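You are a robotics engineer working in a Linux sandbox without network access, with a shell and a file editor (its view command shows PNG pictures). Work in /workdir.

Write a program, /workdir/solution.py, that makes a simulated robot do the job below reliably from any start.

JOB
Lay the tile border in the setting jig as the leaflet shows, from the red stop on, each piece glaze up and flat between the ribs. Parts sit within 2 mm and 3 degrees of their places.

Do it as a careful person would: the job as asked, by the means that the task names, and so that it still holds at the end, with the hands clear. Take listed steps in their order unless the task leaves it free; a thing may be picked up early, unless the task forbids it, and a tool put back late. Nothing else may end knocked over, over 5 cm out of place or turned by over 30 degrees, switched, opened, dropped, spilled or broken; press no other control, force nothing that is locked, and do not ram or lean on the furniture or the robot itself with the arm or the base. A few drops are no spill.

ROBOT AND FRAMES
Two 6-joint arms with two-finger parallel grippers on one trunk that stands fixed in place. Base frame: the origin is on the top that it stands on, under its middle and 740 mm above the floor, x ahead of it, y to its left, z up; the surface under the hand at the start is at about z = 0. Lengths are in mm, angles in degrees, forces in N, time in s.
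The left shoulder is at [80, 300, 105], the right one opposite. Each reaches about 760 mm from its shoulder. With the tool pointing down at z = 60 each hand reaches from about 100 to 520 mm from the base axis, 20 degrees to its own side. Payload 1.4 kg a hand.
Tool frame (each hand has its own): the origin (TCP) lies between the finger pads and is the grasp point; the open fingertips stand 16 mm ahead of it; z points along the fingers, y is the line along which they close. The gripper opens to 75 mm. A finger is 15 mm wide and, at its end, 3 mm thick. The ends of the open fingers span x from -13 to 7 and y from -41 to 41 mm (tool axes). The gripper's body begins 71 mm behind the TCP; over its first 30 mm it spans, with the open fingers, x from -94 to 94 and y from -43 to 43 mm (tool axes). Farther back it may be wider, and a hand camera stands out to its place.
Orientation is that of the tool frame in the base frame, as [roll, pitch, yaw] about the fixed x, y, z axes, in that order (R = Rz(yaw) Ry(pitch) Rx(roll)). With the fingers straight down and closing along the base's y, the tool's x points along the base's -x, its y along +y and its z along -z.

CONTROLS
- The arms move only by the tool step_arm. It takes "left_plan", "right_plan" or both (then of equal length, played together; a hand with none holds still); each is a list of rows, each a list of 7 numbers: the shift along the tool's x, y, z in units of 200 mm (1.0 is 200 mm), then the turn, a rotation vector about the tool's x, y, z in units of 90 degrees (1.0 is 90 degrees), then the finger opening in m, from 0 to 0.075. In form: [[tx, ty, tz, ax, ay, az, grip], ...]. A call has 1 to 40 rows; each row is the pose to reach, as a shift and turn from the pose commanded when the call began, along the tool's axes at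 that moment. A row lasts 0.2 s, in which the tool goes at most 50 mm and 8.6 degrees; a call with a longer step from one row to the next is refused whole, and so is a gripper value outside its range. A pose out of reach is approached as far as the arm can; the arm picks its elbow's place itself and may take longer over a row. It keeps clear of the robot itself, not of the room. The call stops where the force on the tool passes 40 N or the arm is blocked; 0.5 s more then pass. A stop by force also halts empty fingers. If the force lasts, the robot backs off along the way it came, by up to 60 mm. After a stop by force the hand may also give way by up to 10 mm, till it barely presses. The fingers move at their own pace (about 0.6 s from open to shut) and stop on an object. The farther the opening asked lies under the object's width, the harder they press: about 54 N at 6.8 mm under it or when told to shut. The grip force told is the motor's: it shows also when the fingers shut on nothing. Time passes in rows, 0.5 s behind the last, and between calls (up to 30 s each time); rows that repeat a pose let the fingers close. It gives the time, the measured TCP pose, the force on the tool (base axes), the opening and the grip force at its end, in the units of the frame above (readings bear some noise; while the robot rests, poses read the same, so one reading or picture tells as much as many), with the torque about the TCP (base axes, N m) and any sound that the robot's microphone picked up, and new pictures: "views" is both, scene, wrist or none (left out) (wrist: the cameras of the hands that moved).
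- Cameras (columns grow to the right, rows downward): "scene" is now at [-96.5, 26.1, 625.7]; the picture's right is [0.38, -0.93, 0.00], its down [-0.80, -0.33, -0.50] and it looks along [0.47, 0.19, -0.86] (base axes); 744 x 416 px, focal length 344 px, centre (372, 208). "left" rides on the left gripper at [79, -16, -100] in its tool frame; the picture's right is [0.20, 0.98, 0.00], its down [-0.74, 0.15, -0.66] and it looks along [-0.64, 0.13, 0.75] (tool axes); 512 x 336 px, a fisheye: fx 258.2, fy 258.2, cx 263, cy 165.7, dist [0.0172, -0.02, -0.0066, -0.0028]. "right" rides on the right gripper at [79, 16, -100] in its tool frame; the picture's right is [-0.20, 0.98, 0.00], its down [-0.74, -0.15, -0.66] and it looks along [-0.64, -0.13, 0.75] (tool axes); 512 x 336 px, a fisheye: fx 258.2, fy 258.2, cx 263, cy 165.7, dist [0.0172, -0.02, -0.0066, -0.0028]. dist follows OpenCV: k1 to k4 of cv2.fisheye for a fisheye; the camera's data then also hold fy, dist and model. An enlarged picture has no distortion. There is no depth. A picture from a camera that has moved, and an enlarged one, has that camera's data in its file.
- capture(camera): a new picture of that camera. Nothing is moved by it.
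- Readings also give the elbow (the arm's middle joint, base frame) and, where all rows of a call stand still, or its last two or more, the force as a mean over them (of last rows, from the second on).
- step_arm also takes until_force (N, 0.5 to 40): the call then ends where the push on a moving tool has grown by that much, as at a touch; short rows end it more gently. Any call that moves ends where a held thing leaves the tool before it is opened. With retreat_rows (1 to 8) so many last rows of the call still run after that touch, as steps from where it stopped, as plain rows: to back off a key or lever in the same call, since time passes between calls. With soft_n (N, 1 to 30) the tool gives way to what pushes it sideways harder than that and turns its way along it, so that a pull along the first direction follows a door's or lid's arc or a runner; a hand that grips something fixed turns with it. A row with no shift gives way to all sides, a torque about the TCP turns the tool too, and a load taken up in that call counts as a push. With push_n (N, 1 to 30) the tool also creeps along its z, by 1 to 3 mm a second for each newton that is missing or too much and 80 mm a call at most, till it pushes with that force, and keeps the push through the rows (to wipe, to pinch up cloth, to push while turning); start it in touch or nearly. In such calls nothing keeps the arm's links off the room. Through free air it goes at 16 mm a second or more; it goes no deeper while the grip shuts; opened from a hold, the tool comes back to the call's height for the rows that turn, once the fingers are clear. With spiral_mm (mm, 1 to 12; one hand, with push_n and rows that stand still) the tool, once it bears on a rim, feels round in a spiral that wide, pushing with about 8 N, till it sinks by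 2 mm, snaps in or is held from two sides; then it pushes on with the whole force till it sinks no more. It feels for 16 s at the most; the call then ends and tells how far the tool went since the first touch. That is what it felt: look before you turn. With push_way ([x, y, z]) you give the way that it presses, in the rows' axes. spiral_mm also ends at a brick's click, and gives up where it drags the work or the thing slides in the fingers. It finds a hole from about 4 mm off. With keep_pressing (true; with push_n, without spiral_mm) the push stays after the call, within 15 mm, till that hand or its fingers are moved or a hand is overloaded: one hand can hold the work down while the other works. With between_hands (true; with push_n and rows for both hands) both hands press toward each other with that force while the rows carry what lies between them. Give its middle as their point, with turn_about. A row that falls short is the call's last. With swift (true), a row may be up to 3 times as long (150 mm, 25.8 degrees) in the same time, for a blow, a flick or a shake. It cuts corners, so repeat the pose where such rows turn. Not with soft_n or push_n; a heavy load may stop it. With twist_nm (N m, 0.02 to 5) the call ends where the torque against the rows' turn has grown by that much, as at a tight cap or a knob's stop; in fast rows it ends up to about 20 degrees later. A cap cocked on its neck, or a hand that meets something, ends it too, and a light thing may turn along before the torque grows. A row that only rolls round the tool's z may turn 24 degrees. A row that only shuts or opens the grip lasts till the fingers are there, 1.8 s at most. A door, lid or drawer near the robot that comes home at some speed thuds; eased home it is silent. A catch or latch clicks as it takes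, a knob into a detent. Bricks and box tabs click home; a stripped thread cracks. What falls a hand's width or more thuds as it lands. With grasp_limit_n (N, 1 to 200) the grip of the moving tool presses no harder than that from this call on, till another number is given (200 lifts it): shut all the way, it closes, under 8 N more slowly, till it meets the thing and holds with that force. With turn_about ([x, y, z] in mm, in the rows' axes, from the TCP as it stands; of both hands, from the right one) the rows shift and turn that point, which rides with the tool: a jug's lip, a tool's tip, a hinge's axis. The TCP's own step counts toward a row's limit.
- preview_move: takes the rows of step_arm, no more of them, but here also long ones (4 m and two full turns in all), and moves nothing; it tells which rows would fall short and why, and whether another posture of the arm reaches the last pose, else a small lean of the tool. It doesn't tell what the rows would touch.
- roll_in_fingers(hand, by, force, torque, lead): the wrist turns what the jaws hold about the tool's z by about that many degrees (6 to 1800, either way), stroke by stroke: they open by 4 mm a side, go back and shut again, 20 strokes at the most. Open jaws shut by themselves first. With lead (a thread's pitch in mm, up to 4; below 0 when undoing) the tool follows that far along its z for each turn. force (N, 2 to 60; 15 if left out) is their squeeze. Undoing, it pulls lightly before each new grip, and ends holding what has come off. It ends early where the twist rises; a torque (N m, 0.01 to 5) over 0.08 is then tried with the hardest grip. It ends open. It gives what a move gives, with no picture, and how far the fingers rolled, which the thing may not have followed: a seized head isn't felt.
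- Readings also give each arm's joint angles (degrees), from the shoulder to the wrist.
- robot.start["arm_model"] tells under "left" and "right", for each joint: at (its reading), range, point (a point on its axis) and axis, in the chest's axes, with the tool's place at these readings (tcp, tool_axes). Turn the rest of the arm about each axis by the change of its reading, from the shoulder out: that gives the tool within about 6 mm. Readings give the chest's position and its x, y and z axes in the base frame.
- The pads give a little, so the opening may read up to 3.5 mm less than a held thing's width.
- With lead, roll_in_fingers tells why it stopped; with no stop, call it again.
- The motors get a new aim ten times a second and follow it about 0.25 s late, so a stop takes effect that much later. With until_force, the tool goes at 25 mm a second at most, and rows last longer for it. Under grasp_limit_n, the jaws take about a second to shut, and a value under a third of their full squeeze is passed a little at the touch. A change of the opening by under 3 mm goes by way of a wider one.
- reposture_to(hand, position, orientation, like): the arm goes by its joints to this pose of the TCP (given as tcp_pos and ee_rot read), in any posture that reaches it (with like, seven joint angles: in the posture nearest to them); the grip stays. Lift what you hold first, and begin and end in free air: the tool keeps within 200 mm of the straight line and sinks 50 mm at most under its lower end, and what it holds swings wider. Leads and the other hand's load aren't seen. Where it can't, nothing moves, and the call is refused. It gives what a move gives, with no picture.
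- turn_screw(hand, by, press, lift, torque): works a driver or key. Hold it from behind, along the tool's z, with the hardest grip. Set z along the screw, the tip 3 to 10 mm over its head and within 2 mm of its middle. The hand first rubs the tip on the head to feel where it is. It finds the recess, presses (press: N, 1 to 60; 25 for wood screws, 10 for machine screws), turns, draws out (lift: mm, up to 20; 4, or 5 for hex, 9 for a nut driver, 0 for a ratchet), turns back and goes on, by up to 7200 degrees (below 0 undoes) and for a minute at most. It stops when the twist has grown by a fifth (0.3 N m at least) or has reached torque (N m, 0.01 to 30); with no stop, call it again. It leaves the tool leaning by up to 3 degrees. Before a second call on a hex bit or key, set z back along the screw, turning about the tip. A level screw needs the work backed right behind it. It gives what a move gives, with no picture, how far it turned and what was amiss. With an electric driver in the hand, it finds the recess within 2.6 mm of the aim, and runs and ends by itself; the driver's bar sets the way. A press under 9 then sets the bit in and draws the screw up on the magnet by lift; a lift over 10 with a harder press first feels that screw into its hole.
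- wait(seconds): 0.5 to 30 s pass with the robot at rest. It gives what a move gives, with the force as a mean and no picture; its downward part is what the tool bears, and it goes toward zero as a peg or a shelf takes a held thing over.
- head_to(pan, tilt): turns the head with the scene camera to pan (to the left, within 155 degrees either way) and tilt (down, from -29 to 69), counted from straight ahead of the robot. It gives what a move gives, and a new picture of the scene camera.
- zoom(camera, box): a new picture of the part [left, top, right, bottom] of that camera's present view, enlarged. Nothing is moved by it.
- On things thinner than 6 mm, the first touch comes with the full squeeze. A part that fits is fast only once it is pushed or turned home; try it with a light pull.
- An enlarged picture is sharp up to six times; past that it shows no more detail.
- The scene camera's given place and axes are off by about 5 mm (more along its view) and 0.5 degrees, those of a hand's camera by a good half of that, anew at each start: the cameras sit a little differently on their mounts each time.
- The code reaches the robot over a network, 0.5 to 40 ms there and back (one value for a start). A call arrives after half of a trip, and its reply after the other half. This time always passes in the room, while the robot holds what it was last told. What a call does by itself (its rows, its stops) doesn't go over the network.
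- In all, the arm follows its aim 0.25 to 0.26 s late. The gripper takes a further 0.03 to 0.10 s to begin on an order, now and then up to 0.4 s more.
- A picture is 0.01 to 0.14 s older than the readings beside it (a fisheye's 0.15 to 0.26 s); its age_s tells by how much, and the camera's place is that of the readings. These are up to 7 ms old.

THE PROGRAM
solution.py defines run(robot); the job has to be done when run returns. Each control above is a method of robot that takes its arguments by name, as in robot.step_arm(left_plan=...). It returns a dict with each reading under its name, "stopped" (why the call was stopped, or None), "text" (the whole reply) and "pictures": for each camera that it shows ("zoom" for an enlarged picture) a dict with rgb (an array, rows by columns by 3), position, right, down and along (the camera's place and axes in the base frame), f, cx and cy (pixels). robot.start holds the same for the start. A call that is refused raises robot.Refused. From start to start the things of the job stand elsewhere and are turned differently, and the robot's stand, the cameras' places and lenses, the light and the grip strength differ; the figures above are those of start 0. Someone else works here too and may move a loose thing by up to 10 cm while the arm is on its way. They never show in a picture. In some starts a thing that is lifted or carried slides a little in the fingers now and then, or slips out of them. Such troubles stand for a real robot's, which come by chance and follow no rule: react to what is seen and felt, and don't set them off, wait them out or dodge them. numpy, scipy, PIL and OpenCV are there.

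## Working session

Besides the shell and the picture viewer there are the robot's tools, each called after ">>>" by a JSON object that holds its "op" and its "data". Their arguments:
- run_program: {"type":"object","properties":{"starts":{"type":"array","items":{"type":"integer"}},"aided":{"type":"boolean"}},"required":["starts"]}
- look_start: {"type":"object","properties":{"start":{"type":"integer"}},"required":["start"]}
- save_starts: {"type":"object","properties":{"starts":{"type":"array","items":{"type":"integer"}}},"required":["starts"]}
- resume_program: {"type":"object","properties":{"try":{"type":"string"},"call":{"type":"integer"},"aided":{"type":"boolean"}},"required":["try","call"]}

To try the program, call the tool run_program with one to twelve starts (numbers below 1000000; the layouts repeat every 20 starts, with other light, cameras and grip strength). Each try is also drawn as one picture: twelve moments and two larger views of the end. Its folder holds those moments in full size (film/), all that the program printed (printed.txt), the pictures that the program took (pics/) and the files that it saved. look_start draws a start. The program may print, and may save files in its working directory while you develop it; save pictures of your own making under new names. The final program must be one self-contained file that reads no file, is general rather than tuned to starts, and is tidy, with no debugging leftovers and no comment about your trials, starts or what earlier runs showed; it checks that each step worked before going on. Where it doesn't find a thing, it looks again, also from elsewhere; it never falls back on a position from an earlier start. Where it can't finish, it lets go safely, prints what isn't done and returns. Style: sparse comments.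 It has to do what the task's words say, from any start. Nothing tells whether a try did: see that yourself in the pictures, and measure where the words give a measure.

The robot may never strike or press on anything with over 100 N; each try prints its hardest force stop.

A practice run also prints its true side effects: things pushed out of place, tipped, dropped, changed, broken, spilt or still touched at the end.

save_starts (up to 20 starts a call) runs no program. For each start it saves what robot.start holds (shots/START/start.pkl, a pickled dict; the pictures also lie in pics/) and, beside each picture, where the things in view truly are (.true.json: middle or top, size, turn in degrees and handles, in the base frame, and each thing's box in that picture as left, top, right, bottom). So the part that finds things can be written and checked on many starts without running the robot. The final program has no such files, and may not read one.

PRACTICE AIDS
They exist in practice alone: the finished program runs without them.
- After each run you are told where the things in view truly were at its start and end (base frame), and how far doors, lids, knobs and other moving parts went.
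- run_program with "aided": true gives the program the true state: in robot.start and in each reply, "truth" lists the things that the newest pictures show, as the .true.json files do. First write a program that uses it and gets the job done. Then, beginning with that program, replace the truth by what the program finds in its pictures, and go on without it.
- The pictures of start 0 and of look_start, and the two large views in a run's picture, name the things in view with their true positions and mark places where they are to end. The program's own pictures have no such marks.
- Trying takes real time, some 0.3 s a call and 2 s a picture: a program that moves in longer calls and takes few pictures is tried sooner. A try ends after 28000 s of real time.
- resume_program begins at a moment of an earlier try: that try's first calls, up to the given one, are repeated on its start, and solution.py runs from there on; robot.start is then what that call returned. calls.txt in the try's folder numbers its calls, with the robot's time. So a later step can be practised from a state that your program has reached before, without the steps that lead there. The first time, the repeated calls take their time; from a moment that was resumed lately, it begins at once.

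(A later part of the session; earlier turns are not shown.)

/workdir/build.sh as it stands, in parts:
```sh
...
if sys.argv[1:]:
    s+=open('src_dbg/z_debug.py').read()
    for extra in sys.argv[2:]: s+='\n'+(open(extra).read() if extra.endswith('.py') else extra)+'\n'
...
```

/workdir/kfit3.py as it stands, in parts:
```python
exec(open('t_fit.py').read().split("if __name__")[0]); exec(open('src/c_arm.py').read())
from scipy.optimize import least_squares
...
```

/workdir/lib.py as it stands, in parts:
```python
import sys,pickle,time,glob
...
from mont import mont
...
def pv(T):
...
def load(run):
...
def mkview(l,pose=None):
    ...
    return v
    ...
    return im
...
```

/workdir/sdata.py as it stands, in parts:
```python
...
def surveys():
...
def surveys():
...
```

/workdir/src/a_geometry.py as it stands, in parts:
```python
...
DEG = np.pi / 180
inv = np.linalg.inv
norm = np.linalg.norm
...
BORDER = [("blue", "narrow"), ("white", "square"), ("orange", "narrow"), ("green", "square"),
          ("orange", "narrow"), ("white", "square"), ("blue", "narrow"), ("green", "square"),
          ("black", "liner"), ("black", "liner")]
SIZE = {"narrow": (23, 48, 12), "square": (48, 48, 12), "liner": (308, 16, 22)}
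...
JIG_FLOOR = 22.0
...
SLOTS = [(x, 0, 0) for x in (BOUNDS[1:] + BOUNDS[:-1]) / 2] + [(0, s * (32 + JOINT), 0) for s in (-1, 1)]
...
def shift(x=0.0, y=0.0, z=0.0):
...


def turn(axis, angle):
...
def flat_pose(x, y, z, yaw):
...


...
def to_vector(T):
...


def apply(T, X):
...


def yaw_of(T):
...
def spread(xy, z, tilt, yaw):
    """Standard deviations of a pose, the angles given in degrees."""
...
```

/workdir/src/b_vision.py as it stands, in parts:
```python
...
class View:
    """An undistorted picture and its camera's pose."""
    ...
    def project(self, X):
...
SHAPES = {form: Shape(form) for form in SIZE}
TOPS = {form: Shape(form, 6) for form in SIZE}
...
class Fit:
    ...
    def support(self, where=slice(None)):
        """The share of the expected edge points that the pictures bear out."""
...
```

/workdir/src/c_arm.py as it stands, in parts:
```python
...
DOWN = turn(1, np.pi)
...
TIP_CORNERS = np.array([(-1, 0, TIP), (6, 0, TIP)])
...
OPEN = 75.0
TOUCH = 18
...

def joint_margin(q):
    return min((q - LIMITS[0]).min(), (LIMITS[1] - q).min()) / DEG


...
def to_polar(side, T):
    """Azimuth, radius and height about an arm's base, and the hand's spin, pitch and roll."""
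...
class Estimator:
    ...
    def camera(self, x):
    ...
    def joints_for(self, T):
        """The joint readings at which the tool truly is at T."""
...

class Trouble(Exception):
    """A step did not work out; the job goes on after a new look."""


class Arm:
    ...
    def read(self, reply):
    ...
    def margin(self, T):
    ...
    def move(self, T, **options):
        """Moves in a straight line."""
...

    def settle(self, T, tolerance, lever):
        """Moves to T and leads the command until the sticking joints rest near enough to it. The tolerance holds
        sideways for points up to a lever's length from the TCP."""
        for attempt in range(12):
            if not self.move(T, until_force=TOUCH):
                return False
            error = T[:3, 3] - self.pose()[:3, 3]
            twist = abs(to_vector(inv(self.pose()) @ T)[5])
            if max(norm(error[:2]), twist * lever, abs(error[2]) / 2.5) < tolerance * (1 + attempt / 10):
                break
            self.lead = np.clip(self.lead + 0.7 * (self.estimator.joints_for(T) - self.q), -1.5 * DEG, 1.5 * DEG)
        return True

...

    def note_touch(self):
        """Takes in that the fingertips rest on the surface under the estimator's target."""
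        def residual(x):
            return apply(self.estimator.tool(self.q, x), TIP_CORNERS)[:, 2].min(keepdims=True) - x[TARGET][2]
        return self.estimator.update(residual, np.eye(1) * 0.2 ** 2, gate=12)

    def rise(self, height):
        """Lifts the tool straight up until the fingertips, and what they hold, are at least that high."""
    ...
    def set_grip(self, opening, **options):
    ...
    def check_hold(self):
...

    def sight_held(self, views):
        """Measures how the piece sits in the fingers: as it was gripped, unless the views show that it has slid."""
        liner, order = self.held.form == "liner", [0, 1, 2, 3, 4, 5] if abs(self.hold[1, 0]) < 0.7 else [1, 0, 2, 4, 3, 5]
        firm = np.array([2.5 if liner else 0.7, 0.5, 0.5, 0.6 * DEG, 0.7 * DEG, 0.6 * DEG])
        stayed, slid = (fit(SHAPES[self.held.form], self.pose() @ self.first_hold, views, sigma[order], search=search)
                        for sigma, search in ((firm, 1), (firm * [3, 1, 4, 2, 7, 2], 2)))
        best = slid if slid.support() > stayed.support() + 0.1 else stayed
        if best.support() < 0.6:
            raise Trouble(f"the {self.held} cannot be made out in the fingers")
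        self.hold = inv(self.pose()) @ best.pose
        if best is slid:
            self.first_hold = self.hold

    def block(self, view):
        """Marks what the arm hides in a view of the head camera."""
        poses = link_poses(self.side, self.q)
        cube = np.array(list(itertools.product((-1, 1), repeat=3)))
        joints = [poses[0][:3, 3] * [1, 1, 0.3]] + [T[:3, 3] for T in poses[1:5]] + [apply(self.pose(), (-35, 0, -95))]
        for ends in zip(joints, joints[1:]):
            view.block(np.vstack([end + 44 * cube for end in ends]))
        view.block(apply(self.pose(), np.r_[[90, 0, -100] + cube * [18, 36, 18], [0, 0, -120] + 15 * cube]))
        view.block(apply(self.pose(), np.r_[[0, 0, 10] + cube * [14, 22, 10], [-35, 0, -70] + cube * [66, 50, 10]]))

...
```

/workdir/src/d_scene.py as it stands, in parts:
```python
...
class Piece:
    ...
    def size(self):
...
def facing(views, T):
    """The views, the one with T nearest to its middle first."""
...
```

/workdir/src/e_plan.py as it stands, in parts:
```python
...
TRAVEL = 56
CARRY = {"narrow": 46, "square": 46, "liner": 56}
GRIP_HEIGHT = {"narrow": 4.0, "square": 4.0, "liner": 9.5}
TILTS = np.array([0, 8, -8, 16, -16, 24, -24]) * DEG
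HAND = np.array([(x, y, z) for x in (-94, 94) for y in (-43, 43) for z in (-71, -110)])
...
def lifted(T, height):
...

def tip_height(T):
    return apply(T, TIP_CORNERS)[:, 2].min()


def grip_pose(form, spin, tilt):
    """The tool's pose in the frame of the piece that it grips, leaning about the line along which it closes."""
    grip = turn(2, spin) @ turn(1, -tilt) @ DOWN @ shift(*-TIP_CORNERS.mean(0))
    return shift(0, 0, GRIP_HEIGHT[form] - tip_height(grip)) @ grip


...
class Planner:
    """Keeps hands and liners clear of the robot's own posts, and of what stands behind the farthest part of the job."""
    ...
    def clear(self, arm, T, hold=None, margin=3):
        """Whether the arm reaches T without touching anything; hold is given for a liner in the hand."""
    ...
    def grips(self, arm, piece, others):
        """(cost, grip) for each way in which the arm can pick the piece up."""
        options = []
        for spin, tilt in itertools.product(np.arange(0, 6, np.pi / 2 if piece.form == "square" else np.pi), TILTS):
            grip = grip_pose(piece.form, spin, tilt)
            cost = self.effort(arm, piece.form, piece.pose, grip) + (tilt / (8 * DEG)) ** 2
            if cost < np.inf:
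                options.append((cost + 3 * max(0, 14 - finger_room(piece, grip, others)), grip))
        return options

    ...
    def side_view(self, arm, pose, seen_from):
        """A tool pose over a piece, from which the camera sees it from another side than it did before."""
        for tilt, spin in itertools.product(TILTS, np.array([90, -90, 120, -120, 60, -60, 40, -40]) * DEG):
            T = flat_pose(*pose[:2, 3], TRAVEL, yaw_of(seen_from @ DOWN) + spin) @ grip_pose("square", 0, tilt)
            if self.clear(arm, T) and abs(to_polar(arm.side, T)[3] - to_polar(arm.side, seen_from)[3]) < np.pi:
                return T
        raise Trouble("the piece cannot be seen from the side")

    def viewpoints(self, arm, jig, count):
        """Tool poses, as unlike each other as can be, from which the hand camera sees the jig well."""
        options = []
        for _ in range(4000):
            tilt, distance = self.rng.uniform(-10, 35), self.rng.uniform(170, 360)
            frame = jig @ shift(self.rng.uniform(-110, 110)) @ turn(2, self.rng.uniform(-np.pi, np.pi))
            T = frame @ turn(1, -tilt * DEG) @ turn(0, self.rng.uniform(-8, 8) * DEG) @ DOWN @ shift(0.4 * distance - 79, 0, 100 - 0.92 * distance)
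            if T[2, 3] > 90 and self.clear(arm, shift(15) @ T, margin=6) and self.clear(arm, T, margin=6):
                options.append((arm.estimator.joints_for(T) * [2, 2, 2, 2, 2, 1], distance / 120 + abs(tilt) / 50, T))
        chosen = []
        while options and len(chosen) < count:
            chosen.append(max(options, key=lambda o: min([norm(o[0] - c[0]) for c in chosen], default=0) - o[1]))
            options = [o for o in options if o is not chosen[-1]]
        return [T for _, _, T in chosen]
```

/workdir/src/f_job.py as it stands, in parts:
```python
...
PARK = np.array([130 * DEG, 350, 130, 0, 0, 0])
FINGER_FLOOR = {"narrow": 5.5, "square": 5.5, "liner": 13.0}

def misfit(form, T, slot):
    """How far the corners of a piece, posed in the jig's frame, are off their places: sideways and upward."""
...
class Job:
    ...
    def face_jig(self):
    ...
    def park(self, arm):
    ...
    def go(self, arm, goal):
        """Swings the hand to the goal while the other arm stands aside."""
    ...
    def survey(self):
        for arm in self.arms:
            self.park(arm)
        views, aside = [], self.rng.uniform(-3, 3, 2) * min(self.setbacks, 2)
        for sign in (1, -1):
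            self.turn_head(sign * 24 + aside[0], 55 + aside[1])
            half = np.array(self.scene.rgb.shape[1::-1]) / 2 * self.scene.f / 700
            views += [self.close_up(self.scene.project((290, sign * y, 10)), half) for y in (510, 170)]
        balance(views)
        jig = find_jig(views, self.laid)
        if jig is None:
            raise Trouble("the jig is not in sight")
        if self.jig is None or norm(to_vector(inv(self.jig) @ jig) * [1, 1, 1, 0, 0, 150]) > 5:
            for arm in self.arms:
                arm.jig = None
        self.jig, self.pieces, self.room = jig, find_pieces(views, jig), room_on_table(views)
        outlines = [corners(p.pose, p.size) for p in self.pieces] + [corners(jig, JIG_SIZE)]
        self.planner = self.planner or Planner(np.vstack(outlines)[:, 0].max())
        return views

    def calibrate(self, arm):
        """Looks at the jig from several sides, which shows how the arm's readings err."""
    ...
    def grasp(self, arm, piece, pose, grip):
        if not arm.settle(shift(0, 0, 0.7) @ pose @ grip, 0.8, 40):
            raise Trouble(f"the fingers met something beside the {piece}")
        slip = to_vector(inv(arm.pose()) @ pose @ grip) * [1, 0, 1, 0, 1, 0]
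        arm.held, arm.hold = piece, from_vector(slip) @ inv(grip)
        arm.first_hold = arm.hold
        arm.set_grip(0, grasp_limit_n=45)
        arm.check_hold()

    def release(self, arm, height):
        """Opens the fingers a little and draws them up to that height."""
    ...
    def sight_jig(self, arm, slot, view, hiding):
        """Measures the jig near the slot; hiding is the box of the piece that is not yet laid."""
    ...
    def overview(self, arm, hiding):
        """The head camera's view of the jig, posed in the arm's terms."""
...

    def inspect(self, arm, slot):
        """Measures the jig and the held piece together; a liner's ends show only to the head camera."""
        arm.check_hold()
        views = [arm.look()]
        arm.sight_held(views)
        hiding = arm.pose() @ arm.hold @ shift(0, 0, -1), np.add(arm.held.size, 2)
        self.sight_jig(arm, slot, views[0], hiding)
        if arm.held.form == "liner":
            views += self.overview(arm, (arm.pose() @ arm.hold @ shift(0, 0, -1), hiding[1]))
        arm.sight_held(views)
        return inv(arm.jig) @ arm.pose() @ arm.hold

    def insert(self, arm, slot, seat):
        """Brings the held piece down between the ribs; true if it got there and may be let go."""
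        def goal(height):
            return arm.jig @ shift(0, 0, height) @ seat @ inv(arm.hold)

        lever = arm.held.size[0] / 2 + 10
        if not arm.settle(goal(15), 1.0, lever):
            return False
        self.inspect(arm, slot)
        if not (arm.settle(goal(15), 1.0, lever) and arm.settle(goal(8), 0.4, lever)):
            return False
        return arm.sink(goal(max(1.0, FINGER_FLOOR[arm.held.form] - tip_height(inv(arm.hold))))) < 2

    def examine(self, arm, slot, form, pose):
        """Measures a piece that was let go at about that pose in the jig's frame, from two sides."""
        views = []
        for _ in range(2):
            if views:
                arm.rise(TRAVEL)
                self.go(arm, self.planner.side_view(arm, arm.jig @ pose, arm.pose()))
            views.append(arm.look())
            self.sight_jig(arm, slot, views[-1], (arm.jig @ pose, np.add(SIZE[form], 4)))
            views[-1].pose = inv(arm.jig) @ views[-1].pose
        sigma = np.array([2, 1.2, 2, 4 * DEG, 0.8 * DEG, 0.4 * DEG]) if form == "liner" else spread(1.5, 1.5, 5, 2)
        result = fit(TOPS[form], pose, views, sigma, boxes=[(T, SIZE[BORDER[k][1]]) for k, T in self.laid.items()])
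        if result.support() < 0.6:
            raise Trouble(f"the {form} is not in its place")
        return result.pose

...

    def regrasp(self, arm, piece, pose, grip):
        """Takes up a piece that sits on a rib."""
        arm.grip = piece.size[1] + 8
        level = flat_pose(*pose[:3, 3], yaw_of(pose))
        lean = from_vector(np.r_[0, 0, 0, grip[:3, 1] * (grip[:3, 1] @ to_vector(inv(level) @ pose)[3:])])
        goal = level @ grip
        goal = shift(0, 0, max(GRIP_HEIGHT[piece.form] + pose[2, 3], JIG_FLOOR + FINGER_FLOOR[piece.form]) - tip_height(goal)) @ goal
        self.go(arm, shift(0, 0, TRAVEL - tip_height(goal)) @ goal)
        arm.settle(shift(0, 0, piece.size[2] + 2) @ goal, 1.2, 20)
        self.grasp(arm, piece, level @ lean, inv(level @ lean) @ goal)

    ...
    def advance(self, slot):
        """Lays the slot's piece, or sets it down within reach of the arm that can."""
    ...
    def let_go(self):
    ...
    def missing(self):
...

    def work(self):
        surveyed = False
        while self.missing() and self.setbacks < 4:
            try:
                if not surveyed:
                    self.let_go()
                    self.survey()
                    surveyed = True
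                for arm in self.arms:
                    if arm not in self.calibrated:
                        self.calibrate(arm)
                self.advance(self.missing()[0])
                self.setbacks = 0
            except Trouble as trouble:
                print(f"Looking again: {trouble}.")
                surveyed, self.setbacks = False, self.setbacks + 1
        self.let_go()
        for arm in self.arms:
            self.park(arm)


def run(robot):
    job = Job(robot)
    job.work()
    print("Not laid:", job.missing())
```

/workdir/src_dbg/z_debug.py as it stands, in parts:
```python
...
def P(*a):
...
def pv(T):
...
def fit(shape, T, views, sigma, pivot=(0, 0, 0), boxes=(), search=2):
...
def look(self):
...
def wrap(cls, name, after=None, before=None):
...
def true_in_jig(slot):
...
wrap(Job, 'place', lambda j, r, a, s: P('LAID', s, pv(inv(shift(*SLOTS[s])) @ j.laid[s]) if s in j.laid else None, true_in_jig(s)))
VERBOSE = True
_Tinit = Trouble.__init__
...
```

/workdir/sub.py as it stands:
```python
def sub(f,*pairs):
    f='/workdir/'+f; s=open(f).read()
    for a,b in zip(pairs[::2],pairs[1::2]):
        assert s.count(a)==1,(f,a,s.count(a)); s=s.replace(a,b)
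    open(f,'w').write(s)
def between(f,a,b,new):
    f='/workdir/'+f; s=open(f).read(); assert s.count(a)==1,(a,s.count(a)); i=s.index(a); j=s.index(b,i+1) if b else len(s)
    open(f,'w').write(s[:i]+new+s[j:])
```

View /workdir/start0/pics/000_scene.png

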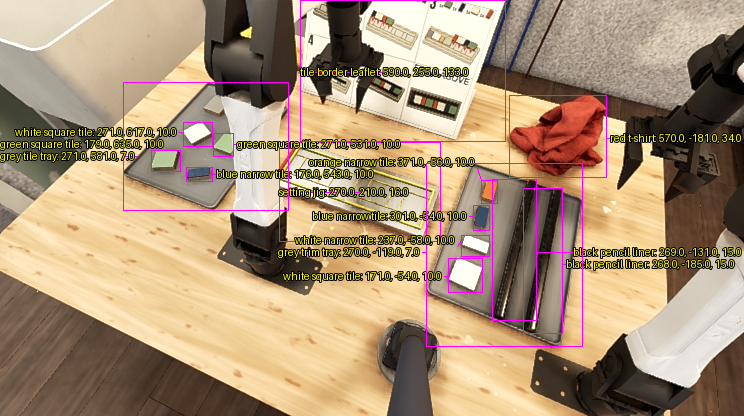

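```bash
cd /workdir && cat > /tmp/e1.py <<'E'
exec(open('/workdir/sub.py').read())
between('src/c_arm.py','    def settle(self, T','    def note_touch','''    def settle(self, T, tolerance, lever, vertical=2.0):
        """Moves to T and leads the command until the sticking joints rest near enough to it. The tolerance holds
        sideways for points up to a lever's length from the TCP."""
        for attempt in range(12):
            if not self.move(T, until_force=TOUCH):
                return False
            error = T[:3, 3] - self.pose()[:3, 3]
            twist = abs(to_vector(inv(self.pose()) @ T)[5])
            if max(norm(error[:2]) / tolerance, twist * lever / tolerance, abs(error[2]) / vertical) < 1 + attempt / 10:
                break
            self.lead = np.clip(self.lead + 0.7 * (self.estimator.joints_for(T) - self.q), -1.5 * DEG, 1.5 * DEG)
        return True

    def sink(self, T):
        """Lowers the tool to T; tells by how much it stays too high."""
        for beyond in (0.7, 2, 3.5):
            if not self.move(shift(0, 0, -beyond) @ T, until_force=TOUCH) or self.pose()[2, 3] - T[2, 3] < 0.8:
                break
        return self.pose()[2, 3] - T[2, 3]

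    def touch(self, T):
        """Lowers the fingertips to about T, till they rest on something; tells by how much they stay too high."""
        self.lead = np.zeros(6)
        for beyond in (6.5, 9, 12):
            if not self.move(shift(0, 0, -beyond) @ T, until_force=TOUCH) or self.pose()[2, 3] - T[2, 3] + beyond > 5:
                break
        return tip_height(self.pose()) - tip_height(T)

''')
between('src/c_arm.py','    def sight_held(','    def block(','''    def sight_held(self, views):
        """Measures how the piece sits in the fingers: as it was gripped, unless the views show that it has slid."""
        order = [0, 1, 2, 3, 4, 5] if abs(self.hold[1, 0]) < 0.7 else [1, 0, 2, 4, 3, 5]
        stayed, slid = (fit(SHAPES[self.held.form], self.pose() @ self.first_hold, views,
                            (np.array(sigma) * [1, 1, 1, DEG, DEG, DEG])[order], search=search)
                        for sigma, search in (LINER_PLAY if self.held.form == "liner" else TILE_PLAY))
        best = slid if slid.support() > stayed.support() + 0.1 else stayed
        if best.support() < 0.6:
            raise Trouble(f"the {self.held} cannot be made out in the fingers")
        self.hold = inv(self.pose()) @ best.pose

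''')
sub('src/c_arm.py','''class Trouble(Exception):''','''# How far a held piece may be from where it was gripped, if it stayed and if it slid, and the rounds of search.
TILE_PLAY = [((0.7, 0.5, 0.5, 0.6, 0.7, 0.6), 1), ((2.5, 0.5, 2, 1.2, 5, 1.2), 2)]
LINER_PLAY = [((4, 0.4, 0.8, 0.5, 1.2, 0.4), 3), ((8, 0.5, 2, 1, 3, 0.8), 3)]


class Trouble(Exception):''',
'''def joint_margin(q):''','''def tip_height(T):
    return apply(T, TIP_CORNERS)[:, 2].min()


def joint_margin(q):''')
sub('src/e_plan.py','''def tip_height(T):
    return apply(T, TIP_CORNERS)[:, 2].min()


''','',
'''"liner": 9.5}''','''"liner": 10.0}''',
'''def grip_pose(form, spin, tilt):
    """The tool's pose in the frame of the piece that it grips, leaning about the line along which it closes."""
    grip = turn(2, spin) @ turn(1, -tilt) @ DOWN @ shift(*-TIP_CORNERS.mean(0))
    return shift(0, 0, GRIP_HEIGHT[form] - tip_height(grip)) @ grip
''','''def tool_over(height, spin, tilt):
    """The tool with its fingertips at that height over the origin, leaning about the line along which it closes."""
    T = turn(2, spin) @ turn(1, -tilt) @ DOWN @ shift(*-TIP_CORNERS.mean(0))
    return shift(0, 0, height - tip_height(T)) @ T
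''',
'''grip = grip_pose(piece.form, spin, tilt)''','''grip = tool_over(GRIP_HEIGHT[piece.form], spin, tilt)''',
'''T = flat_pose(*pose[:2, 3], TRAVEL, yaw_of(seen_from @ DOWN) + spin) @ grip_pose("square", 0, tilt)''',
'''T = shift(*pose[:2, 3]) @ tool_over(TRAVEL + 4, yaw_of(seen_from @ DOWN) + spin, tilt)''',
'''    def viewpoints(''','''    def probe(self, arm, pose, end):
        """A place along a liner's top, as near to that end as the arm reaches, and the tool's pose for touching it."""
        here = to_polar(arm.side, arm.pose())[3]
        for x, tilt in itertools.product(end * np.arange(130, 0, -25), TILTS):
            options = [pose @ shift(x) @ tool_over(SIZE["liner"][2], spin * DEG, tilt) for spin in (0, 90, 180, 270)]
            options = [T for T in options if self.clear(arm, T) and self.clear(arm, shift(0, 0, 15) @ T)]
            if options:
                return x, min(options, key=lambda T: abs(to_polar(arm.side, T)[3] - here))
        raise Trouble("the liner is out of reach")

    def viewpoints(''')
between('src/f_job.py','    def inspect(self','    def regrasp(','''    def inspect(self, arm, slot):
        """Measures the jig and the held piece together; a liner's ends show only to the head camera."""
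        def hiding():
            return arm.pose() @ arm.hold @ shift(0, 0, -1), np.add(arm.held.size, 2)

        arm.check_hold()
        views = [arm.look()]
        self.sight_jig(arm, slot, views[0], hiding())
        if arm.held.form == "liner":
            views += self.overview(arm, hiding())
        arm.sight_held(views)
        return inv(arm.jig) @ arm.pose() @ arm.hold

    def insert(self, arm, slot, seat, end):
        """Brings the held piece down between the ribs; true if it got there and may be let go. A liner goes in with
        one end first, which then slides up to the frame."""
        def goal(height, short=0.0, lean=0.0):
            return arm.jig @ seat @ shift(half - end * short, 0, height) @ turn(1, end * lean) @ shift(-half) @ inv(arm.hold)

        liner, half = arm.held.form == "liner", end * arm.held.size[0] / 2
        aslant, lever = (7, 2 * DEG) if liner else (), abs(half) + 10
        if not arm.settle(goal(15, *aslant), 1.0, lever):
            return False
        self.inspect(arm, slot)
        if not (arm.settle(goal(15, *aslant), 1.0, lever) and arm.settle(goal(8.5, *aslant), 0.4, lever, 1.0)):
            return False
        short = 0
        if liner:
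            if not (arm.move(goal(0, *aslant), until_force=TOUCH) and arm.move(goal(0, -5, aslant[1]), until_force=TOUCH)):
                return False
            short = -end * (inv(arm.jig @ seat) @ arm.pose() @ arm.hold)[0, 3] - 2
        return arm.sink(goal(max(1.0, FINGER_FLOOR[arm.held.form] - tip_height(inv(arm.hold))), short)) < 1.2

    def examine(self, arm, slot, form, pose):
        """Measures a piece that was let go at about that pose in the jig's frame, from two sides."""
        views = []
        for _ in range(2):
            if views:
                arm.rise(TRAVEL)
                self.go(arm, self.planner.side_view(arm, arm.jig @ pose, arm.pose()))
            views.append(arm.look())
            self.sight_jig(arm, slot, views[-1], (arm.jig @ pose, np.add(SIZE[form], 4)))
            views[-1].pose = inv(arm.jig) @ views[-1].pose
        sigma = np.array([2, 1.2, 2, 4 * DEG, 0.8 * DEG, 0.4 * DEG]) if form == "liner" else spread(1.5, 1.5, 5, 2)
        result = fit(TOPS[form], pose, views, sigma, boxes=[(T, SIZE[BORDER[k][1]]) for k, T in self.laid.items()])
        if result.support() < 0.6:
            raise Trouble(f"the {form} is not in its place")
        return result.pose

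    def feel(self, arm, pose):
        """Corrects a liner's height and slope, which its gloss hides from the cameras, by touching it near both ends."""
        level, places, heights = flat_pose(*pose[:2, 3], 0, yaw_of(pose)), [], []
        arm.grip = 1
        for end in (-1, 1):
            x, T = self.planner.probe(arm, arm.jig @ level, end)
            self.go(arm, shift(0, 0, 14) @ T)
            places.append(x)
            heights.append(arm.touch(T))
            arm.rise(TRAVEL + 2)
        arm.grip = OPEN
        if min(heights) < -4:
            raise Trouble("the liner is not in its place")
        slope, height = np.polyfit(places, heights, 1)
        return level @ shift(0, 0, height) @ turn(1, -slope)

    def place(self, arm, slot):
        piece = arm.held
        arm.rise(CARRY[piece.form])
        arm.check_hold()
        cost, seat = self.planner.seat(arm, piece.form, inv(arm.hold), self.jig, slot)
        if cost == np.inf:
            raise Trouble("the slot is out of reach")
        if piece.form == "liner":
            self.face_jig()
        self.go(arm, lifted((self.jig if arm.jig is None else arm.jig) @ seat, CARRY[piece.form]) @ inv(arm.hold))
        self.inspect(arm, slot)
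        for end in (1, -1) * 3:
            if not self.insert(arm, slot, seat, end):
                continue
            grip = inv(arm.hold)
            self.release(arm, JIG_FLOOR + piece.size[2] + 8)
            arm.set_grip(OPEN)
            pose = self.examine(arm, slot, piece.form, seat)
            if piece.form == "liner":
                pose = self.feel(arm, pose)
            aside, up = misfit(piece.form, pose, slot)
            if up < 2.2 and (aside < 1.8 or piece.form == "liner"):
                self.laid[slot] = flat_pose(*pose[:2, 3], 0, yaw_of(pose))
                return
            self.regrasp(arm, piece, arm.jig @ pose, grip)
        raise Trouble(f"the {piece} does not go into its place")

''')
sub('src/f_job.py','"liner": 13.0}','"liner": 12.7}','pose @ grip, 0.8, 40)','pose @ grip, 0.8, 40, 0.8)','shift(0, 0, 0.7) @ pose @ grip','shift(0, 0, 0.3) @ pose @ grip',
'''        self.planner = self.planner or Planner(np.vstack(outlines)[:, 0].max())''','''        self.planner = Planner(max(np.vstack(outlines)[:, 0].max(), self.planner.far if self.planner else 0))''')
between('src/f_job.py','    def work(self)','def run(','''    def work(self):
        surveyed, troubles = False, 0
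        while self.missing() and self.setbacks < 4 and troubles < 12:
            try:
                if not surveyed:
                    self.let_go()
                    self.survey()
                    surveyed = True
                for arm in self.arms:
                    if arm not in self.calibrated:
                        self.calibrate(arm)
                self.advance(self.missing()[0])
                self.setbacks = 0
            except Trouble as trouble:
                print(f"Looking again: {trouble}.")
                surveyed, self.setbacks, troubles = False, self.setbacks + 1, troubles + 1
        self.let_go()
        for arm in self.arms:
            self.park(arm)


''')
sub('src_dbg/z_debug.py',"VERBOSE = True","""wrap(Job, 'feel', lambda j, r, a, p: P('  FEEL ends', apply(r, [(-154, 0, 0), (154, 0, 0)])[:, 2], true_in_jig(8 + int(p[1, 3] > 0))))
wrap(Job, 'insert', lambda j, r, a, s, *x: P('  INSERT', r, pv(inv(a.jig @ x[0]) @ a.pose() @ a.hold)))
VERBOSE = True""")
E
python /tmp/e1.py && cat t_plan.py && python t_scene.py 2>&1 | cut -c1-220 | tail -32
```

```text
exec(open('t_fit.py').read().split("if __name__")[0])
for f in ('c_arm','d_scene','e_plan'): exec(open(f'src/{f}.py').read())
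import json,glob
class R: pass
for s in map(int,sys.argv[1:] or range(20)):
    t0=time.time(); r=R(); r.start=pickle.load(open(f'shots/{s}/start.pkl','rb')); tr={}
    for f in glob.glob(f'shots/{s}/pics/*.true.json'):
        for t in json.load(open(f))['things']: tr[(t['name'],tuple(t['centre']))]=t
    tr=list(tr.values()); jig=[t for t in tr if 'jig' in t['name']][0]; J=flat_pose(*jig['centre'][:2],22,jig['yaw']*DEG)
    P=[Piece(n.split()[0],'liner' if 'liner' in n else n.split()[1],flat_pose(*t['centre'][:2],t['foot_top_z'][0],t['yaw']*DEG)) for t in tr if (n:=t['name']).endswith(('tile','liner'))]
    A=[Arm(r,side) for side in BASES]; far=max(corners(p.pose,p.size)[:,0].max() for p in P+[Piece('','liner',J@shift(15)),Piece('','liner',J@shift(-15))]); pl=Planner(far)
    boxes=[(J,JIG_SIZE)]+[(flat_pose(*t['centre'][:2],0,t['yaw']*DEG),t['size']) for t in tr if 'tray' in t['name']]+[(shift(45,y),(130,200)) for y in(300,-300)]+[(shift(-20),(90,90))]+[(p.pose,p.size) for p in P]
    room=lambda X:np.min([box_distance(*b,X) for b in boxes],0)
    out=[]
    def setpose(a,T): a.q=a.estimator.joints_for(T)
    def check(a,p,g,goal):
        setpose(a,lifted(p.pose,CARRY[p.form])@g); a.held,a.hold=p,inv(g)
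        try: return '%d'%len(pl.route(a,lifted(goal,CARRY[p.form])@g))
        except Trouble: return 'NOROUTE'
    for slot,(c,f) in enumerate(BORDER):
        C=[p for p in P if (p.colour,p.form)==(c,f)]
        if not C: out.append('?'); continue
        O=[(cost,a,p,g) for a in A for p in C for cost,g in pl.direct(a,p,P,J,slot)]
        if O:
            cost,a,p,g=min(O,key=lambda o:o[0]); out.append(f'{a.side[0]}{cost:.0f}t{180-tilt_of(g)/DEG:.0f}/'+check(a,p,g,J@pl.seat(a,f,g,J,slot)[1]))
        else:
            O=[(cost,a,p,g,T) for a,b in (A,A[::-1]) for p in C for cost,g,T in pl.relay(a,b,p,P,room,J,slot)]
            if not O: out.append('NONE'); continue
            cost,a,p,g,T=min(O,key=lambda o:o[0]); b=[x for x in A if x is not a][0]; p2=Piece(c,f,T); g2=min(pl.direct(b,p2,[],J,slot),key=lambda o:o[0])[1]
            out.append(f'F{a.side[0]}{cost:.0f}({T[0,3]:.0f},{T[1,3]:.0f})/'+check(a,p,g,T)+','+check(b,p2,g2,J@pl.seat(b,f,g2,J,slot)[1]))
        P.remove(p)
    print(s,'%.0fs'%(time.time()-t0),[len(pl.viewpoints(a,J,6)) for a in A],*out,flush=True)
010_start10 12s jig err [-5.84 -3.38] 0.0 12 maxerr [8.99 7.81] | 
010_start12 11s jig err [3.67 2.88] -0.3 12 maxerr [6.38 6.02] | 
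010_start13 12s jig err [ 0.67 -0.19] -0.1 11 maxerr [1.68 1.32] | extra grey square [373. 601.   4.] | MISSED green square tile [181.0, 598.0, 10.0]
010_start16 12s jig err [-1.64 -6.34] -0.4 11 maxerr [6.59 9.09] | extra grey square [423. 582.   4.] | MISSED green square tile [216.0, 616.0, 10.0]
010_start19 10s jig err [-9.95 -6.81] -0.2 12 maxerr [12.46 12.71] | 
010_start2 11s jig err [ 5.02 -0.53] 0.9 12 maxerr [6.59 5.73] | 
010_start6 11s jig err [-2.05 -0.25] 0.2 11 maxerr [3.63 2.94] | MISSED black pencil liner [372.0, -611.0, 15.0]
011_start3 11s jig err [-1.13  2.6 ] 0.0 12 maxerr [2.49 2.81] | extra blue narrow [324. 530.   4.] | MISSED blue narrow tile [271.0, 496.0, 10.0]
011_start4 13s jig err [-2.8  -1.47] 0.9 12 maxerr [6.86 3.18] | extra grey square [377. 624.   4.]
015_start0 12s jig err [-3.44  2.38] 0.4 12 maxerr [4.84 5.11] | extra white narrow [236. -54.   4.] | extra grey square [362. 631.   4.]
016_start6 12s jig err [-1.87 -0.39] 0.3 12 maxerr [3.49 3.44] | extra white narrow [ 324. -491.    4.] | extra grey square [443. 125.   4.]
016_start9 13s jig err [-3.44 -0.62] 0.6 12 maxerr [6.06 2.65] | extra white narrow [337. -48.   4.] | extra grey square [466. 597.   4.]
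white 33 [0.05 0.22 0.47] [0.01 0.17 0.38] [0.14 0.32 0.62] margin 0.13
green 22 [-0.26 -0.    0.04] [-0.43 -0.06 -0.04] [-0.22  0.07  0.17] margin 0.05
grey 6 [-0.21 -0.12  0.07] [-0.23 -0.14  0.04] [-0.19 -0.11  0.1 ] margin 0.12
blue 23 [-1.46 -1.04 -0.41] [-1.89 -1.26 -0.5 ] [-1.09 -0.8  -0.27] margin 0.29
orange 24 [-0.03 -0.48 -0.94] [-0.04 -0.58 -1.05] [-0.01 -0.43 -0.84] margin 0.29
```

```bash
cd /workdir && cat sdata.py && cat mont.py && cat > /tmp/t1.py <<'E'
exec(open('/workdir/lib.py').read())
from sdata import surveys
S=surveys()
ims=[]
for k,pt in (('010_start6',(372,-611,10)),('010_start13',(181,598,10)),('010_start16',(216,616,10))):
    tr,P=S[k]; V=[View(p) if 'position' in p else mkview(p) for p in P]
    v=facing(V,shift(*pt))[0]; im=v.rgb.astype('uint8').copy(); u=v.project(np.array(pt,float)); cv2.circle(im,tuple(u.astype(int)),30,(255,0,255),1); ims.append(im)
cv2.imwrite('/workdir/v/a.jpg',np.vstack(ims)[...,::-1])
E
python /tmp/t1.py
```

```text
import pickle,glob
def surveys():
    D={}
    for f in sorted(glob.glob('runs/010_start*/exp.pkl')):
        tr,P=pickle.load(open(f,'rb')); D[f.split('/')[1]]=(tr,[z for _,z in P[:4]])
    for f in sorted(glob.glob('runs/011_start*/exp.pkl')):
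        tr,P,_=pickle.load(open(f,'rb')); D[f.split('/')[1]]=(tr,[P[k] for k in (0,1,4,3)])
    for f in sorted(glob.glob('runs/*/survey0.pkl')):
        D[f.split('/')[1]]=pickle.load(open(f,'rb'))
    return D
_s=surveys
def surveys():
    D=_s(); seen=set()
    for f in sorted(glob.glob('runs/*/log.pkl')):
        k=f.split('/')[1]; s=k.split('start')[1]
        if s in seen: continue
        S=pickle.load(open(f,'rb'))[2]
        if not S or len(S)<4 or not S[0]['truth']: continue
        seen.add(s); tr={}
        for v in S[:4]:
            for t in v['truth']: tr[(t['name'],tuple(t['centre']))]=t
        D[k]=(list(tr.values()),S[:4])
    return D
import sys
from PIL import Image
def mont(files,cols,out,scale=1):
    ims=[Image.open(f) if isinstance(f,str) else Image.fromarray(f) for f in files]
    ims=[i.resize((int(i.width*scale),int(i.height*scale)),Image.LANCZOS) if scale!=1 else i for i in ims]
    w=max(i.width for i in ims);h=max(i.height for i in ims)
    W=Image.new('RGB',(w*cols,h*((len(ims)+cols-1)//cols)))
    for k,i in enumerate(ims): W.paste(i,((k%cols)*w,(k//cols)*h))
    W.save(out)
if __name__=='__main__': mont(sys.argv[4:],int(sys.argv[2]),sys.argv[1],float(sys.argv[3]))
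```

View /workdir/v/a.jpg

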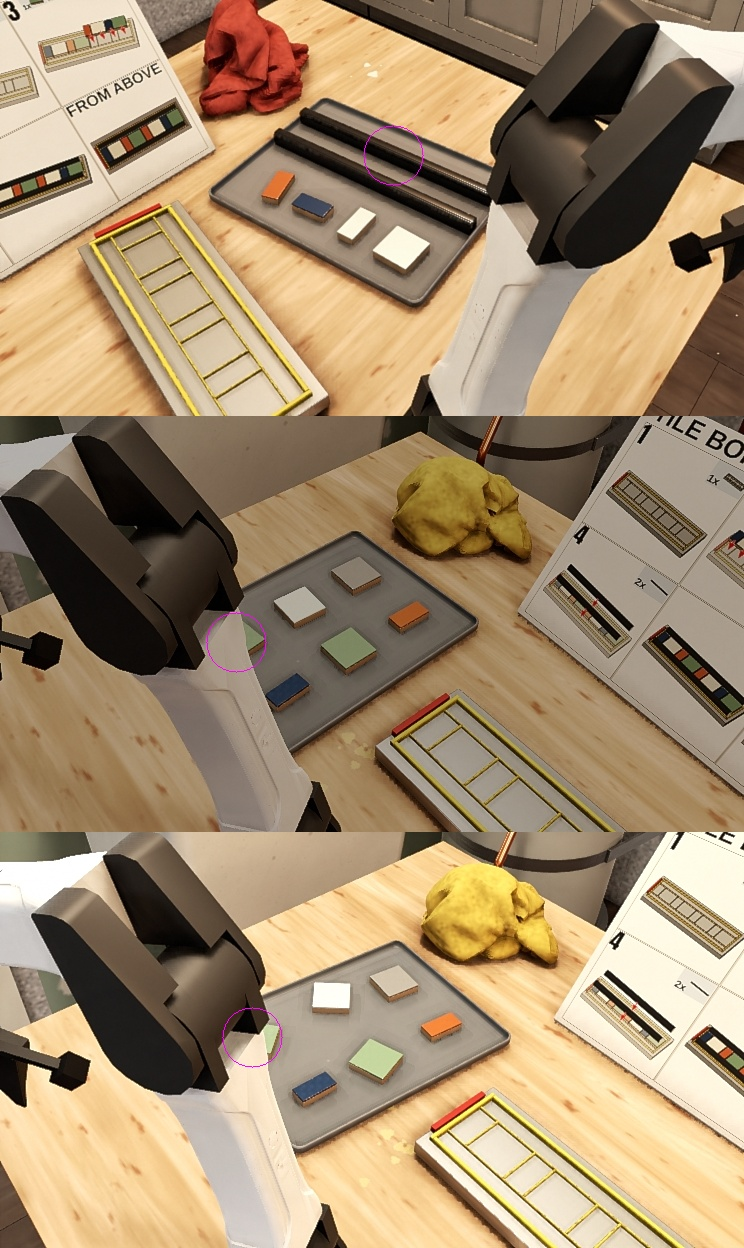

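```bash
cd /workdir && sed -i '1,2d' t_plan.py && sed -i "1i exec(open('/workdir/lib.py').read())" t_plan.py && python t_plan.py 2>&1 | cut -c1-250
```

```text
0 2s [6, 6] l2t0/14 l2t0/16 l3t0/14 l2t0/20 l8t16/12 l4t0/18 l5t8/8 l4t0/42 l5t8/55 l13t24/55
1 5s [6, 6] l4t0/20 r4t0/9 l5t0/25 l4t0/21 r15t24/21 l5t8/19 l12t24/16 l8t16/18 r8t16/13 Fr7(80,0)/19,16
2 1s [6, 6] l2t0/50 l3t0/31 l5t8/55 l4t0/20 r9t16/10 l5t8/25 l8t16/23 l10t8/23 r7t16/14 r12t24/15
3 14s [6, 6] l2t0/10 l4t8/15 l4t8/12 l3t0/12 Fr8(110,0)/18,14 l5t8/10 r6t16/7 l5t8/35 Fr7(110,-20)/14,47 Fr6(110,-20)/13,47
4 5s [6, 6] l2t0/8 l3t0/51 l3t0/13 l2t0/13 l9t16/12 l4t0/23 l5t8/8 l4t0/25 l6t8/55 Fr5(95,0)/13,43
5 8s [6, 6] l2t0/47 l3t0/27 l3t8/30 l2t0/46 l13t24/27 l5t8/19 l6t8/27 l5t8/17 l10t16/13 Fr6(80,0)/19,14
6 1s [6, 6] r10t16/21 r4t8/16 r3t8/8 r3t8/21 r6t16/15 r11t24/22 r3t0/14 r5t0/40 r3t8/14 r4t8/14
7 4s [6, 6] l2t0/9 l3t0/19 l4t8/13 l2t0/14 l9t16/11 l4t0/50 l6t8/8 l4t0/26 l8t8/55 Fr5(95,0)/18,43
8 10s [6, 6] l4t8/34 l3t8/22 l4t8/33 l3t0/20 Fr7(125,0)/19,22 l4t8/16 l7t8/18 l2t0/34 Fr6(80,0)/17,18 Fr6(95,20)/15,13
9 11s [6, 6] l3t0/49 l5t8/25 l5t0/20 l4t0/15 Fr10(125,0)/18,42 l6t8/19 l8t16/23 l11t16/19 Fr8(80,0)/17,26 Fr7(80,20)/17,26
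10 10s [6, 6] l3t0/41 l3t8/39 l4t0/40 l2t0/24 Fr10(110,20)/20,15 l4t8/16 l14t24/33 l3t0/16 Fr6(110,-20)/14,17 Fr5(110,-20)/13,14
11 15s [6, 6] l2t0/8 l2t0/13 l3t0/10 l3t0/20 Fr8(125,0)/54,19 l6t8/10 r6t16/8 l5t8/19 Fr7(110,-20)/15,47 Fr6(95,20)/15,43
12 11s [6, 6] l11t16/21 l5t8/17 l3t8/19 l3t0/11 Fr6(125,0)/54,33 l4t8/15 l12t24/16 l2t0/18 Fr6(140,0)/18,25 Fr6(110,-20)/14,25
13 2s [6, 6] l2t0/8 l2t0/21 l3t0/12 l2t0/13 l8t16/12 l4t0/24 l5t8/8 l4t0/26 l5t8/55 l13t24/55
14 10s [6, 6] l2t0/45 l3t0/26 l3t0/44 l4t0/17 Fr8(125,0)/17,44 l5t0/43 l9t16/25 l6t8/18 Fr8(80,20)/17,28 Fr7(80,20)/16,28
15 11s [6, 6] l2t0/13 l2t0/14 l3t0/36 l3t0/17 Fr7(125,0)/53,19 l6t8/13 r6t16/7 l5t8/21 Fr7(110,-20)/16,47 Fr6(110,-20)/13,47
16 4s [6, 6] l2t0/8 l3t0/20 l3t0/11 l2t0/12 l13t24/12 l4t0/24 l6t8/8 l4t0/45 l10t16/55 Fr5(95,0)/13,43
17 194s [6, 6] NONE l6t8/23 l4t0/17 l4t0/15 l12t24/18 l4t0/13 l4t0/19 l8t16/22 l12t8/36 Fr7(80,0)/20,16
18 18s [6, 6] l2t0/21 l3t0/14 l4t8/20 l3t0/17 Fr8(125,0)/54,19 l5t8/10 r6t16/7 l5t8/21 Fr7(110,-20)/15,47 Fr6(95,20)/15,43
19 3s [6, 6] r3t0/17 r3t0/36 l4t0/15 l4t0/22 r8t16/20 l4t8/20 l5t8/22 l9t16/18 r6t8/21 r10t8/36
```

```bash
cd /workdir && cat > /tmp/t2.py <<'E'
exec(open('/workdir/t_plan.py').read().split("    out=[]")[0].replace("map(int,sys.argv[1:] or range(20))","[17]"))
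for t in tr: print(t['name'],t['centre'],t['yaw'])
print('far',far,'slot0',apply(J,SLOTS[0]))
for a in A:
  for spin in (0,np.pi):
    for tilt in TILTS:
        T=J@shift(*SLOTS[0])@tool_over(4,spin,tilt)
        print(a.side,spin,round(tilt/DEG),'margin %.1f %.1f'%(a.margin(T),a.margin(shift(0,0,30)@T)),pl.clear(a,T),apply(T,HAND)[:,0].max().round(), a.estimator.joints_for(T)/DEG)
E
python /tmp/t2.py | cut -c1-150
```

```text
setting jig [306.0, 195.0, 16.0] -2.0
blue narrow tile [204.0, 506.0, 10.0] -94.0
white square tile [302.0, 574.0, 10.0] -95.0
orange narrow tile [425.0, -50.0, 10.0] -88.0
green square tile [216.0, 605.0, 10.0] -92.0
orange narrow tile [393.0, 482.0, 10.0] -99.0
white square tile [225.0, -53.0, 10.0] -93.0
blue narrow tile [360.0, -32.0, 10.0] 40.0
green square tile [299.0, 499.0, 10.0] -98.0
black pencil liner [325.0, -127.0, 15.0] 0.0
black pencil liner [327.0, -277.0, 11.0] 5.0
grey tile tray [305.0, 549.0, 7.0] -97.0
grey trim tray [325.0, -115.0, 7.0] -90.0
grey square tile [405.0, 582.0, 10.0] -100.0Traceback (most recent call last):
  File "/tmp/t2.py", line 2, in <module>
    for t in tr: print(t['name'],t['centre'],t['yaw'])
                                             ~^^^^^^^
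KeyError: 'yaw'
```

View /workdir/shots/17/pics/000_scene.png

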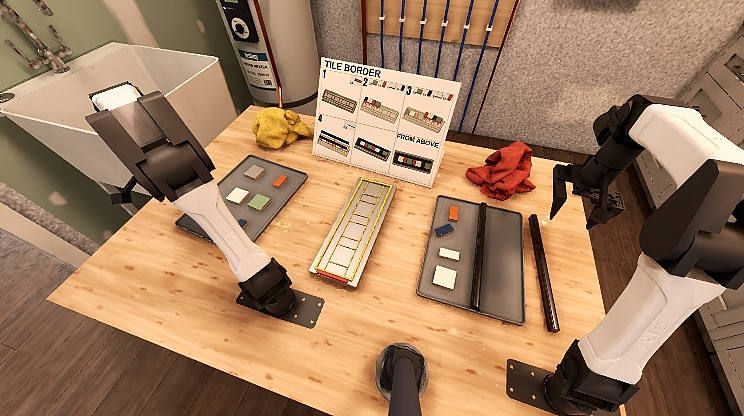

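```bash
cd /workdir && sed -i "s/^for t in tr: print.*//" /tmp/t2.py && python /tmp/t2.py | cut -c1-150; python - <<'E'
import pickle
s=pickle.load(open('/workdir/shots/17/start.pkl','rb'))
for j in s['arm_model']['left']['joints'] if isinstance(s['arm_model']['left'],dict) and 'joints' in s['arm_model']['left'] else [s['arm_model']['left']]: print(j)
E
```

```text
far 481.11122944811007 slot0 [163.69 199.97  22.  ]
left 0 0 margin 28.8 21.2 False 262.0 [-33.88 -17.05  48.36 -30.79  -0.42  31.87]
left 0 8 margin 31.0 23.5 False 249.0 [-38.73 -25.13  52.09 -33.01   4.33  36.51]
left 0 -8 margin 25.7 18.1 False 278.0 [-30.18  -8.85  44.3  -27.7   -4.16  27.9 ]
left 0 16 margin 29.4 25.2 False 234.0 [-45.13 -32.71  55.58 -34.45  10.39  42.11]
left 0 -16 margin 22.2 14.7 False 293.0 [-27.36  -0.65  40.18 -24.16  -7.14  24.41]
left 0 24 margin 26.3 25.9 False 218.0 [-53.5  -39.26  58.74 -34.85  18.07  49.11]
left 0 -24 margin 18.3 11.0 False 305.0 [-25.2    7.46  36.06 -20.28  -9.55  21.27]
left 3.141592653589793 0 margin -4.7 -4.9 False 257.0 [ -59.28  -35.84   57.95  -21.87   -0.57 -122.72]
left 3.141592653589793 8 margin -14.7 -14.8 False 273.0 [ -49.64  -29.42   54.17  -18.91   -6.43 -132.69]
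left 3.141592653589793 -8 margin 6.9 6.7 False 244.0 [ -71.08  -40.22   61.21  -23.79    6.88 -111.07]
left 3.141592653589793 16 margin -23.1 -23.1 False 288.0 [ -42.16  -21.86   50.18  -15.33  -10.72 -141.05]
left 3.141592653589793 -16 margin 20.0 15.5 False 229.0 [-84.26 -41.43  64.07 -24.91  15.27 -98.02]
left 3.141592653589793 24 margin -30.1 -30.1 False 300.0 [ -36.47  -13.77   46.06  -11.32  -13.74 -148.05]
left 3.141592653589793 -24 margin 18.5 15.6 False 213.0 [-97.23 -38.68  66.48 -25.61  23.34 -84.31]
right 0 0 margin -18.3 -18.3 False 262.0 [ 73.1   70.43 -76.33   5.8    0.72 -75.1 ]
right 0 8 margin -18.3 -18.3 False 249.0 [ 75.88  69.57 -76.33   4.91  -7.13 -77.78]
right 0 -8 margin -18.3 -18.3 False 278.0 [ 70.49  71.6  -76.32   7.13   8.37 -72.3 ]
right 0 16 margin -18.3 -18.3 False 234.0 [ 78.76  69.15 -76.33   4.33 -15.13 -80.43]
right 0 -16 margin -18.3 -18.3 False 293.0 [ 68.09  73.16 -76.32   8.84  15.78 -69.29]
right 0 24 margin -13.8 -18.3 False 218.0 [ 81.69  66.96 -71.77   1.75 -23.22 -83.13]
right 0 -24 margin -18.3 -18.3 False 305.0 [ 65.96  75.05 -76.32  10.98  22.92 -65.98]
right 3.141592653589793 0 margin -18.3 -18.3 False 257.0 [ 83.35  69.72 -76.33   6.36   0.65  94.65]
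right 3.141592653589793 8 margin -18.3 -18.3 False 273.0 [ 80.43  69.38 -76.32   7.82   8.62  97.66]
right 3.141592653589793 -8 margin -3.9 -18.3 False 244.0 [ 86.19  63.41 -61.95  -2.    -7.37  91.82]
right 3.141592653589793 16 margin -18.3 -18.3 False 288.0 [ 77.51  69.52 -76.32   9.69  16.44 100.94]
right 3.141592653589793 -16 margin 0.8 -18.3 False 229.0 [ 88.89  62.28 -57.22  -5.1  -15.41  89.07]
right 3.141592653589793 24 margin -18.3 -18.3 False 300.0 [ 74.66  70.14 -76.32  12.05  24.05 104.62]
right 3.141592653589793 -24 margin 3.2 -18.3 False 213.0 [ 91.38  62.68 -54.78  -6.71 -23.4   86.32]
{'at': [-62.23, 21.23, 0.0, 82.04, 76.25, 90.44, -62.02], 'range': [[-148.0, 173.0], [-88.0, 118.0], [0.0, 0.0], [2.0, 175.0], [-88.0, 88.0], [2.0, 178.0], [-118.0, 118.0]], 'point': [[60.0, 300.0, -40.9], [69.3, 317.7, 0.0], [69.3, 317.7, 0.0], [113.9, 402.3, 246.1], [231.4, 625.4, 248.3], [250.0, 661.0, 174.6], [231.5, 626.4, 139.0]], 'axis': [[0.0, 0.0, -1.0], [-0.8849, 0.4659, 0.0], [0.0, 0.0, 0.0], [-0.8849, 0.4659, 0.0], [-0.8849, 0.4659, 0.0], [0.4659, 0.8848, 0.0083], [0.003, -0.011, 0.9999]], 'slides': [False, False, False, False, False, False, False], 'tcp': [187.1, 627.7, 8.1], 'tool_axes': [[-1.0, -0.0038, 0.003], [-0.0037, 0.9999, 0.011], [-0.003, 0.011, -0.9999]]}
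```

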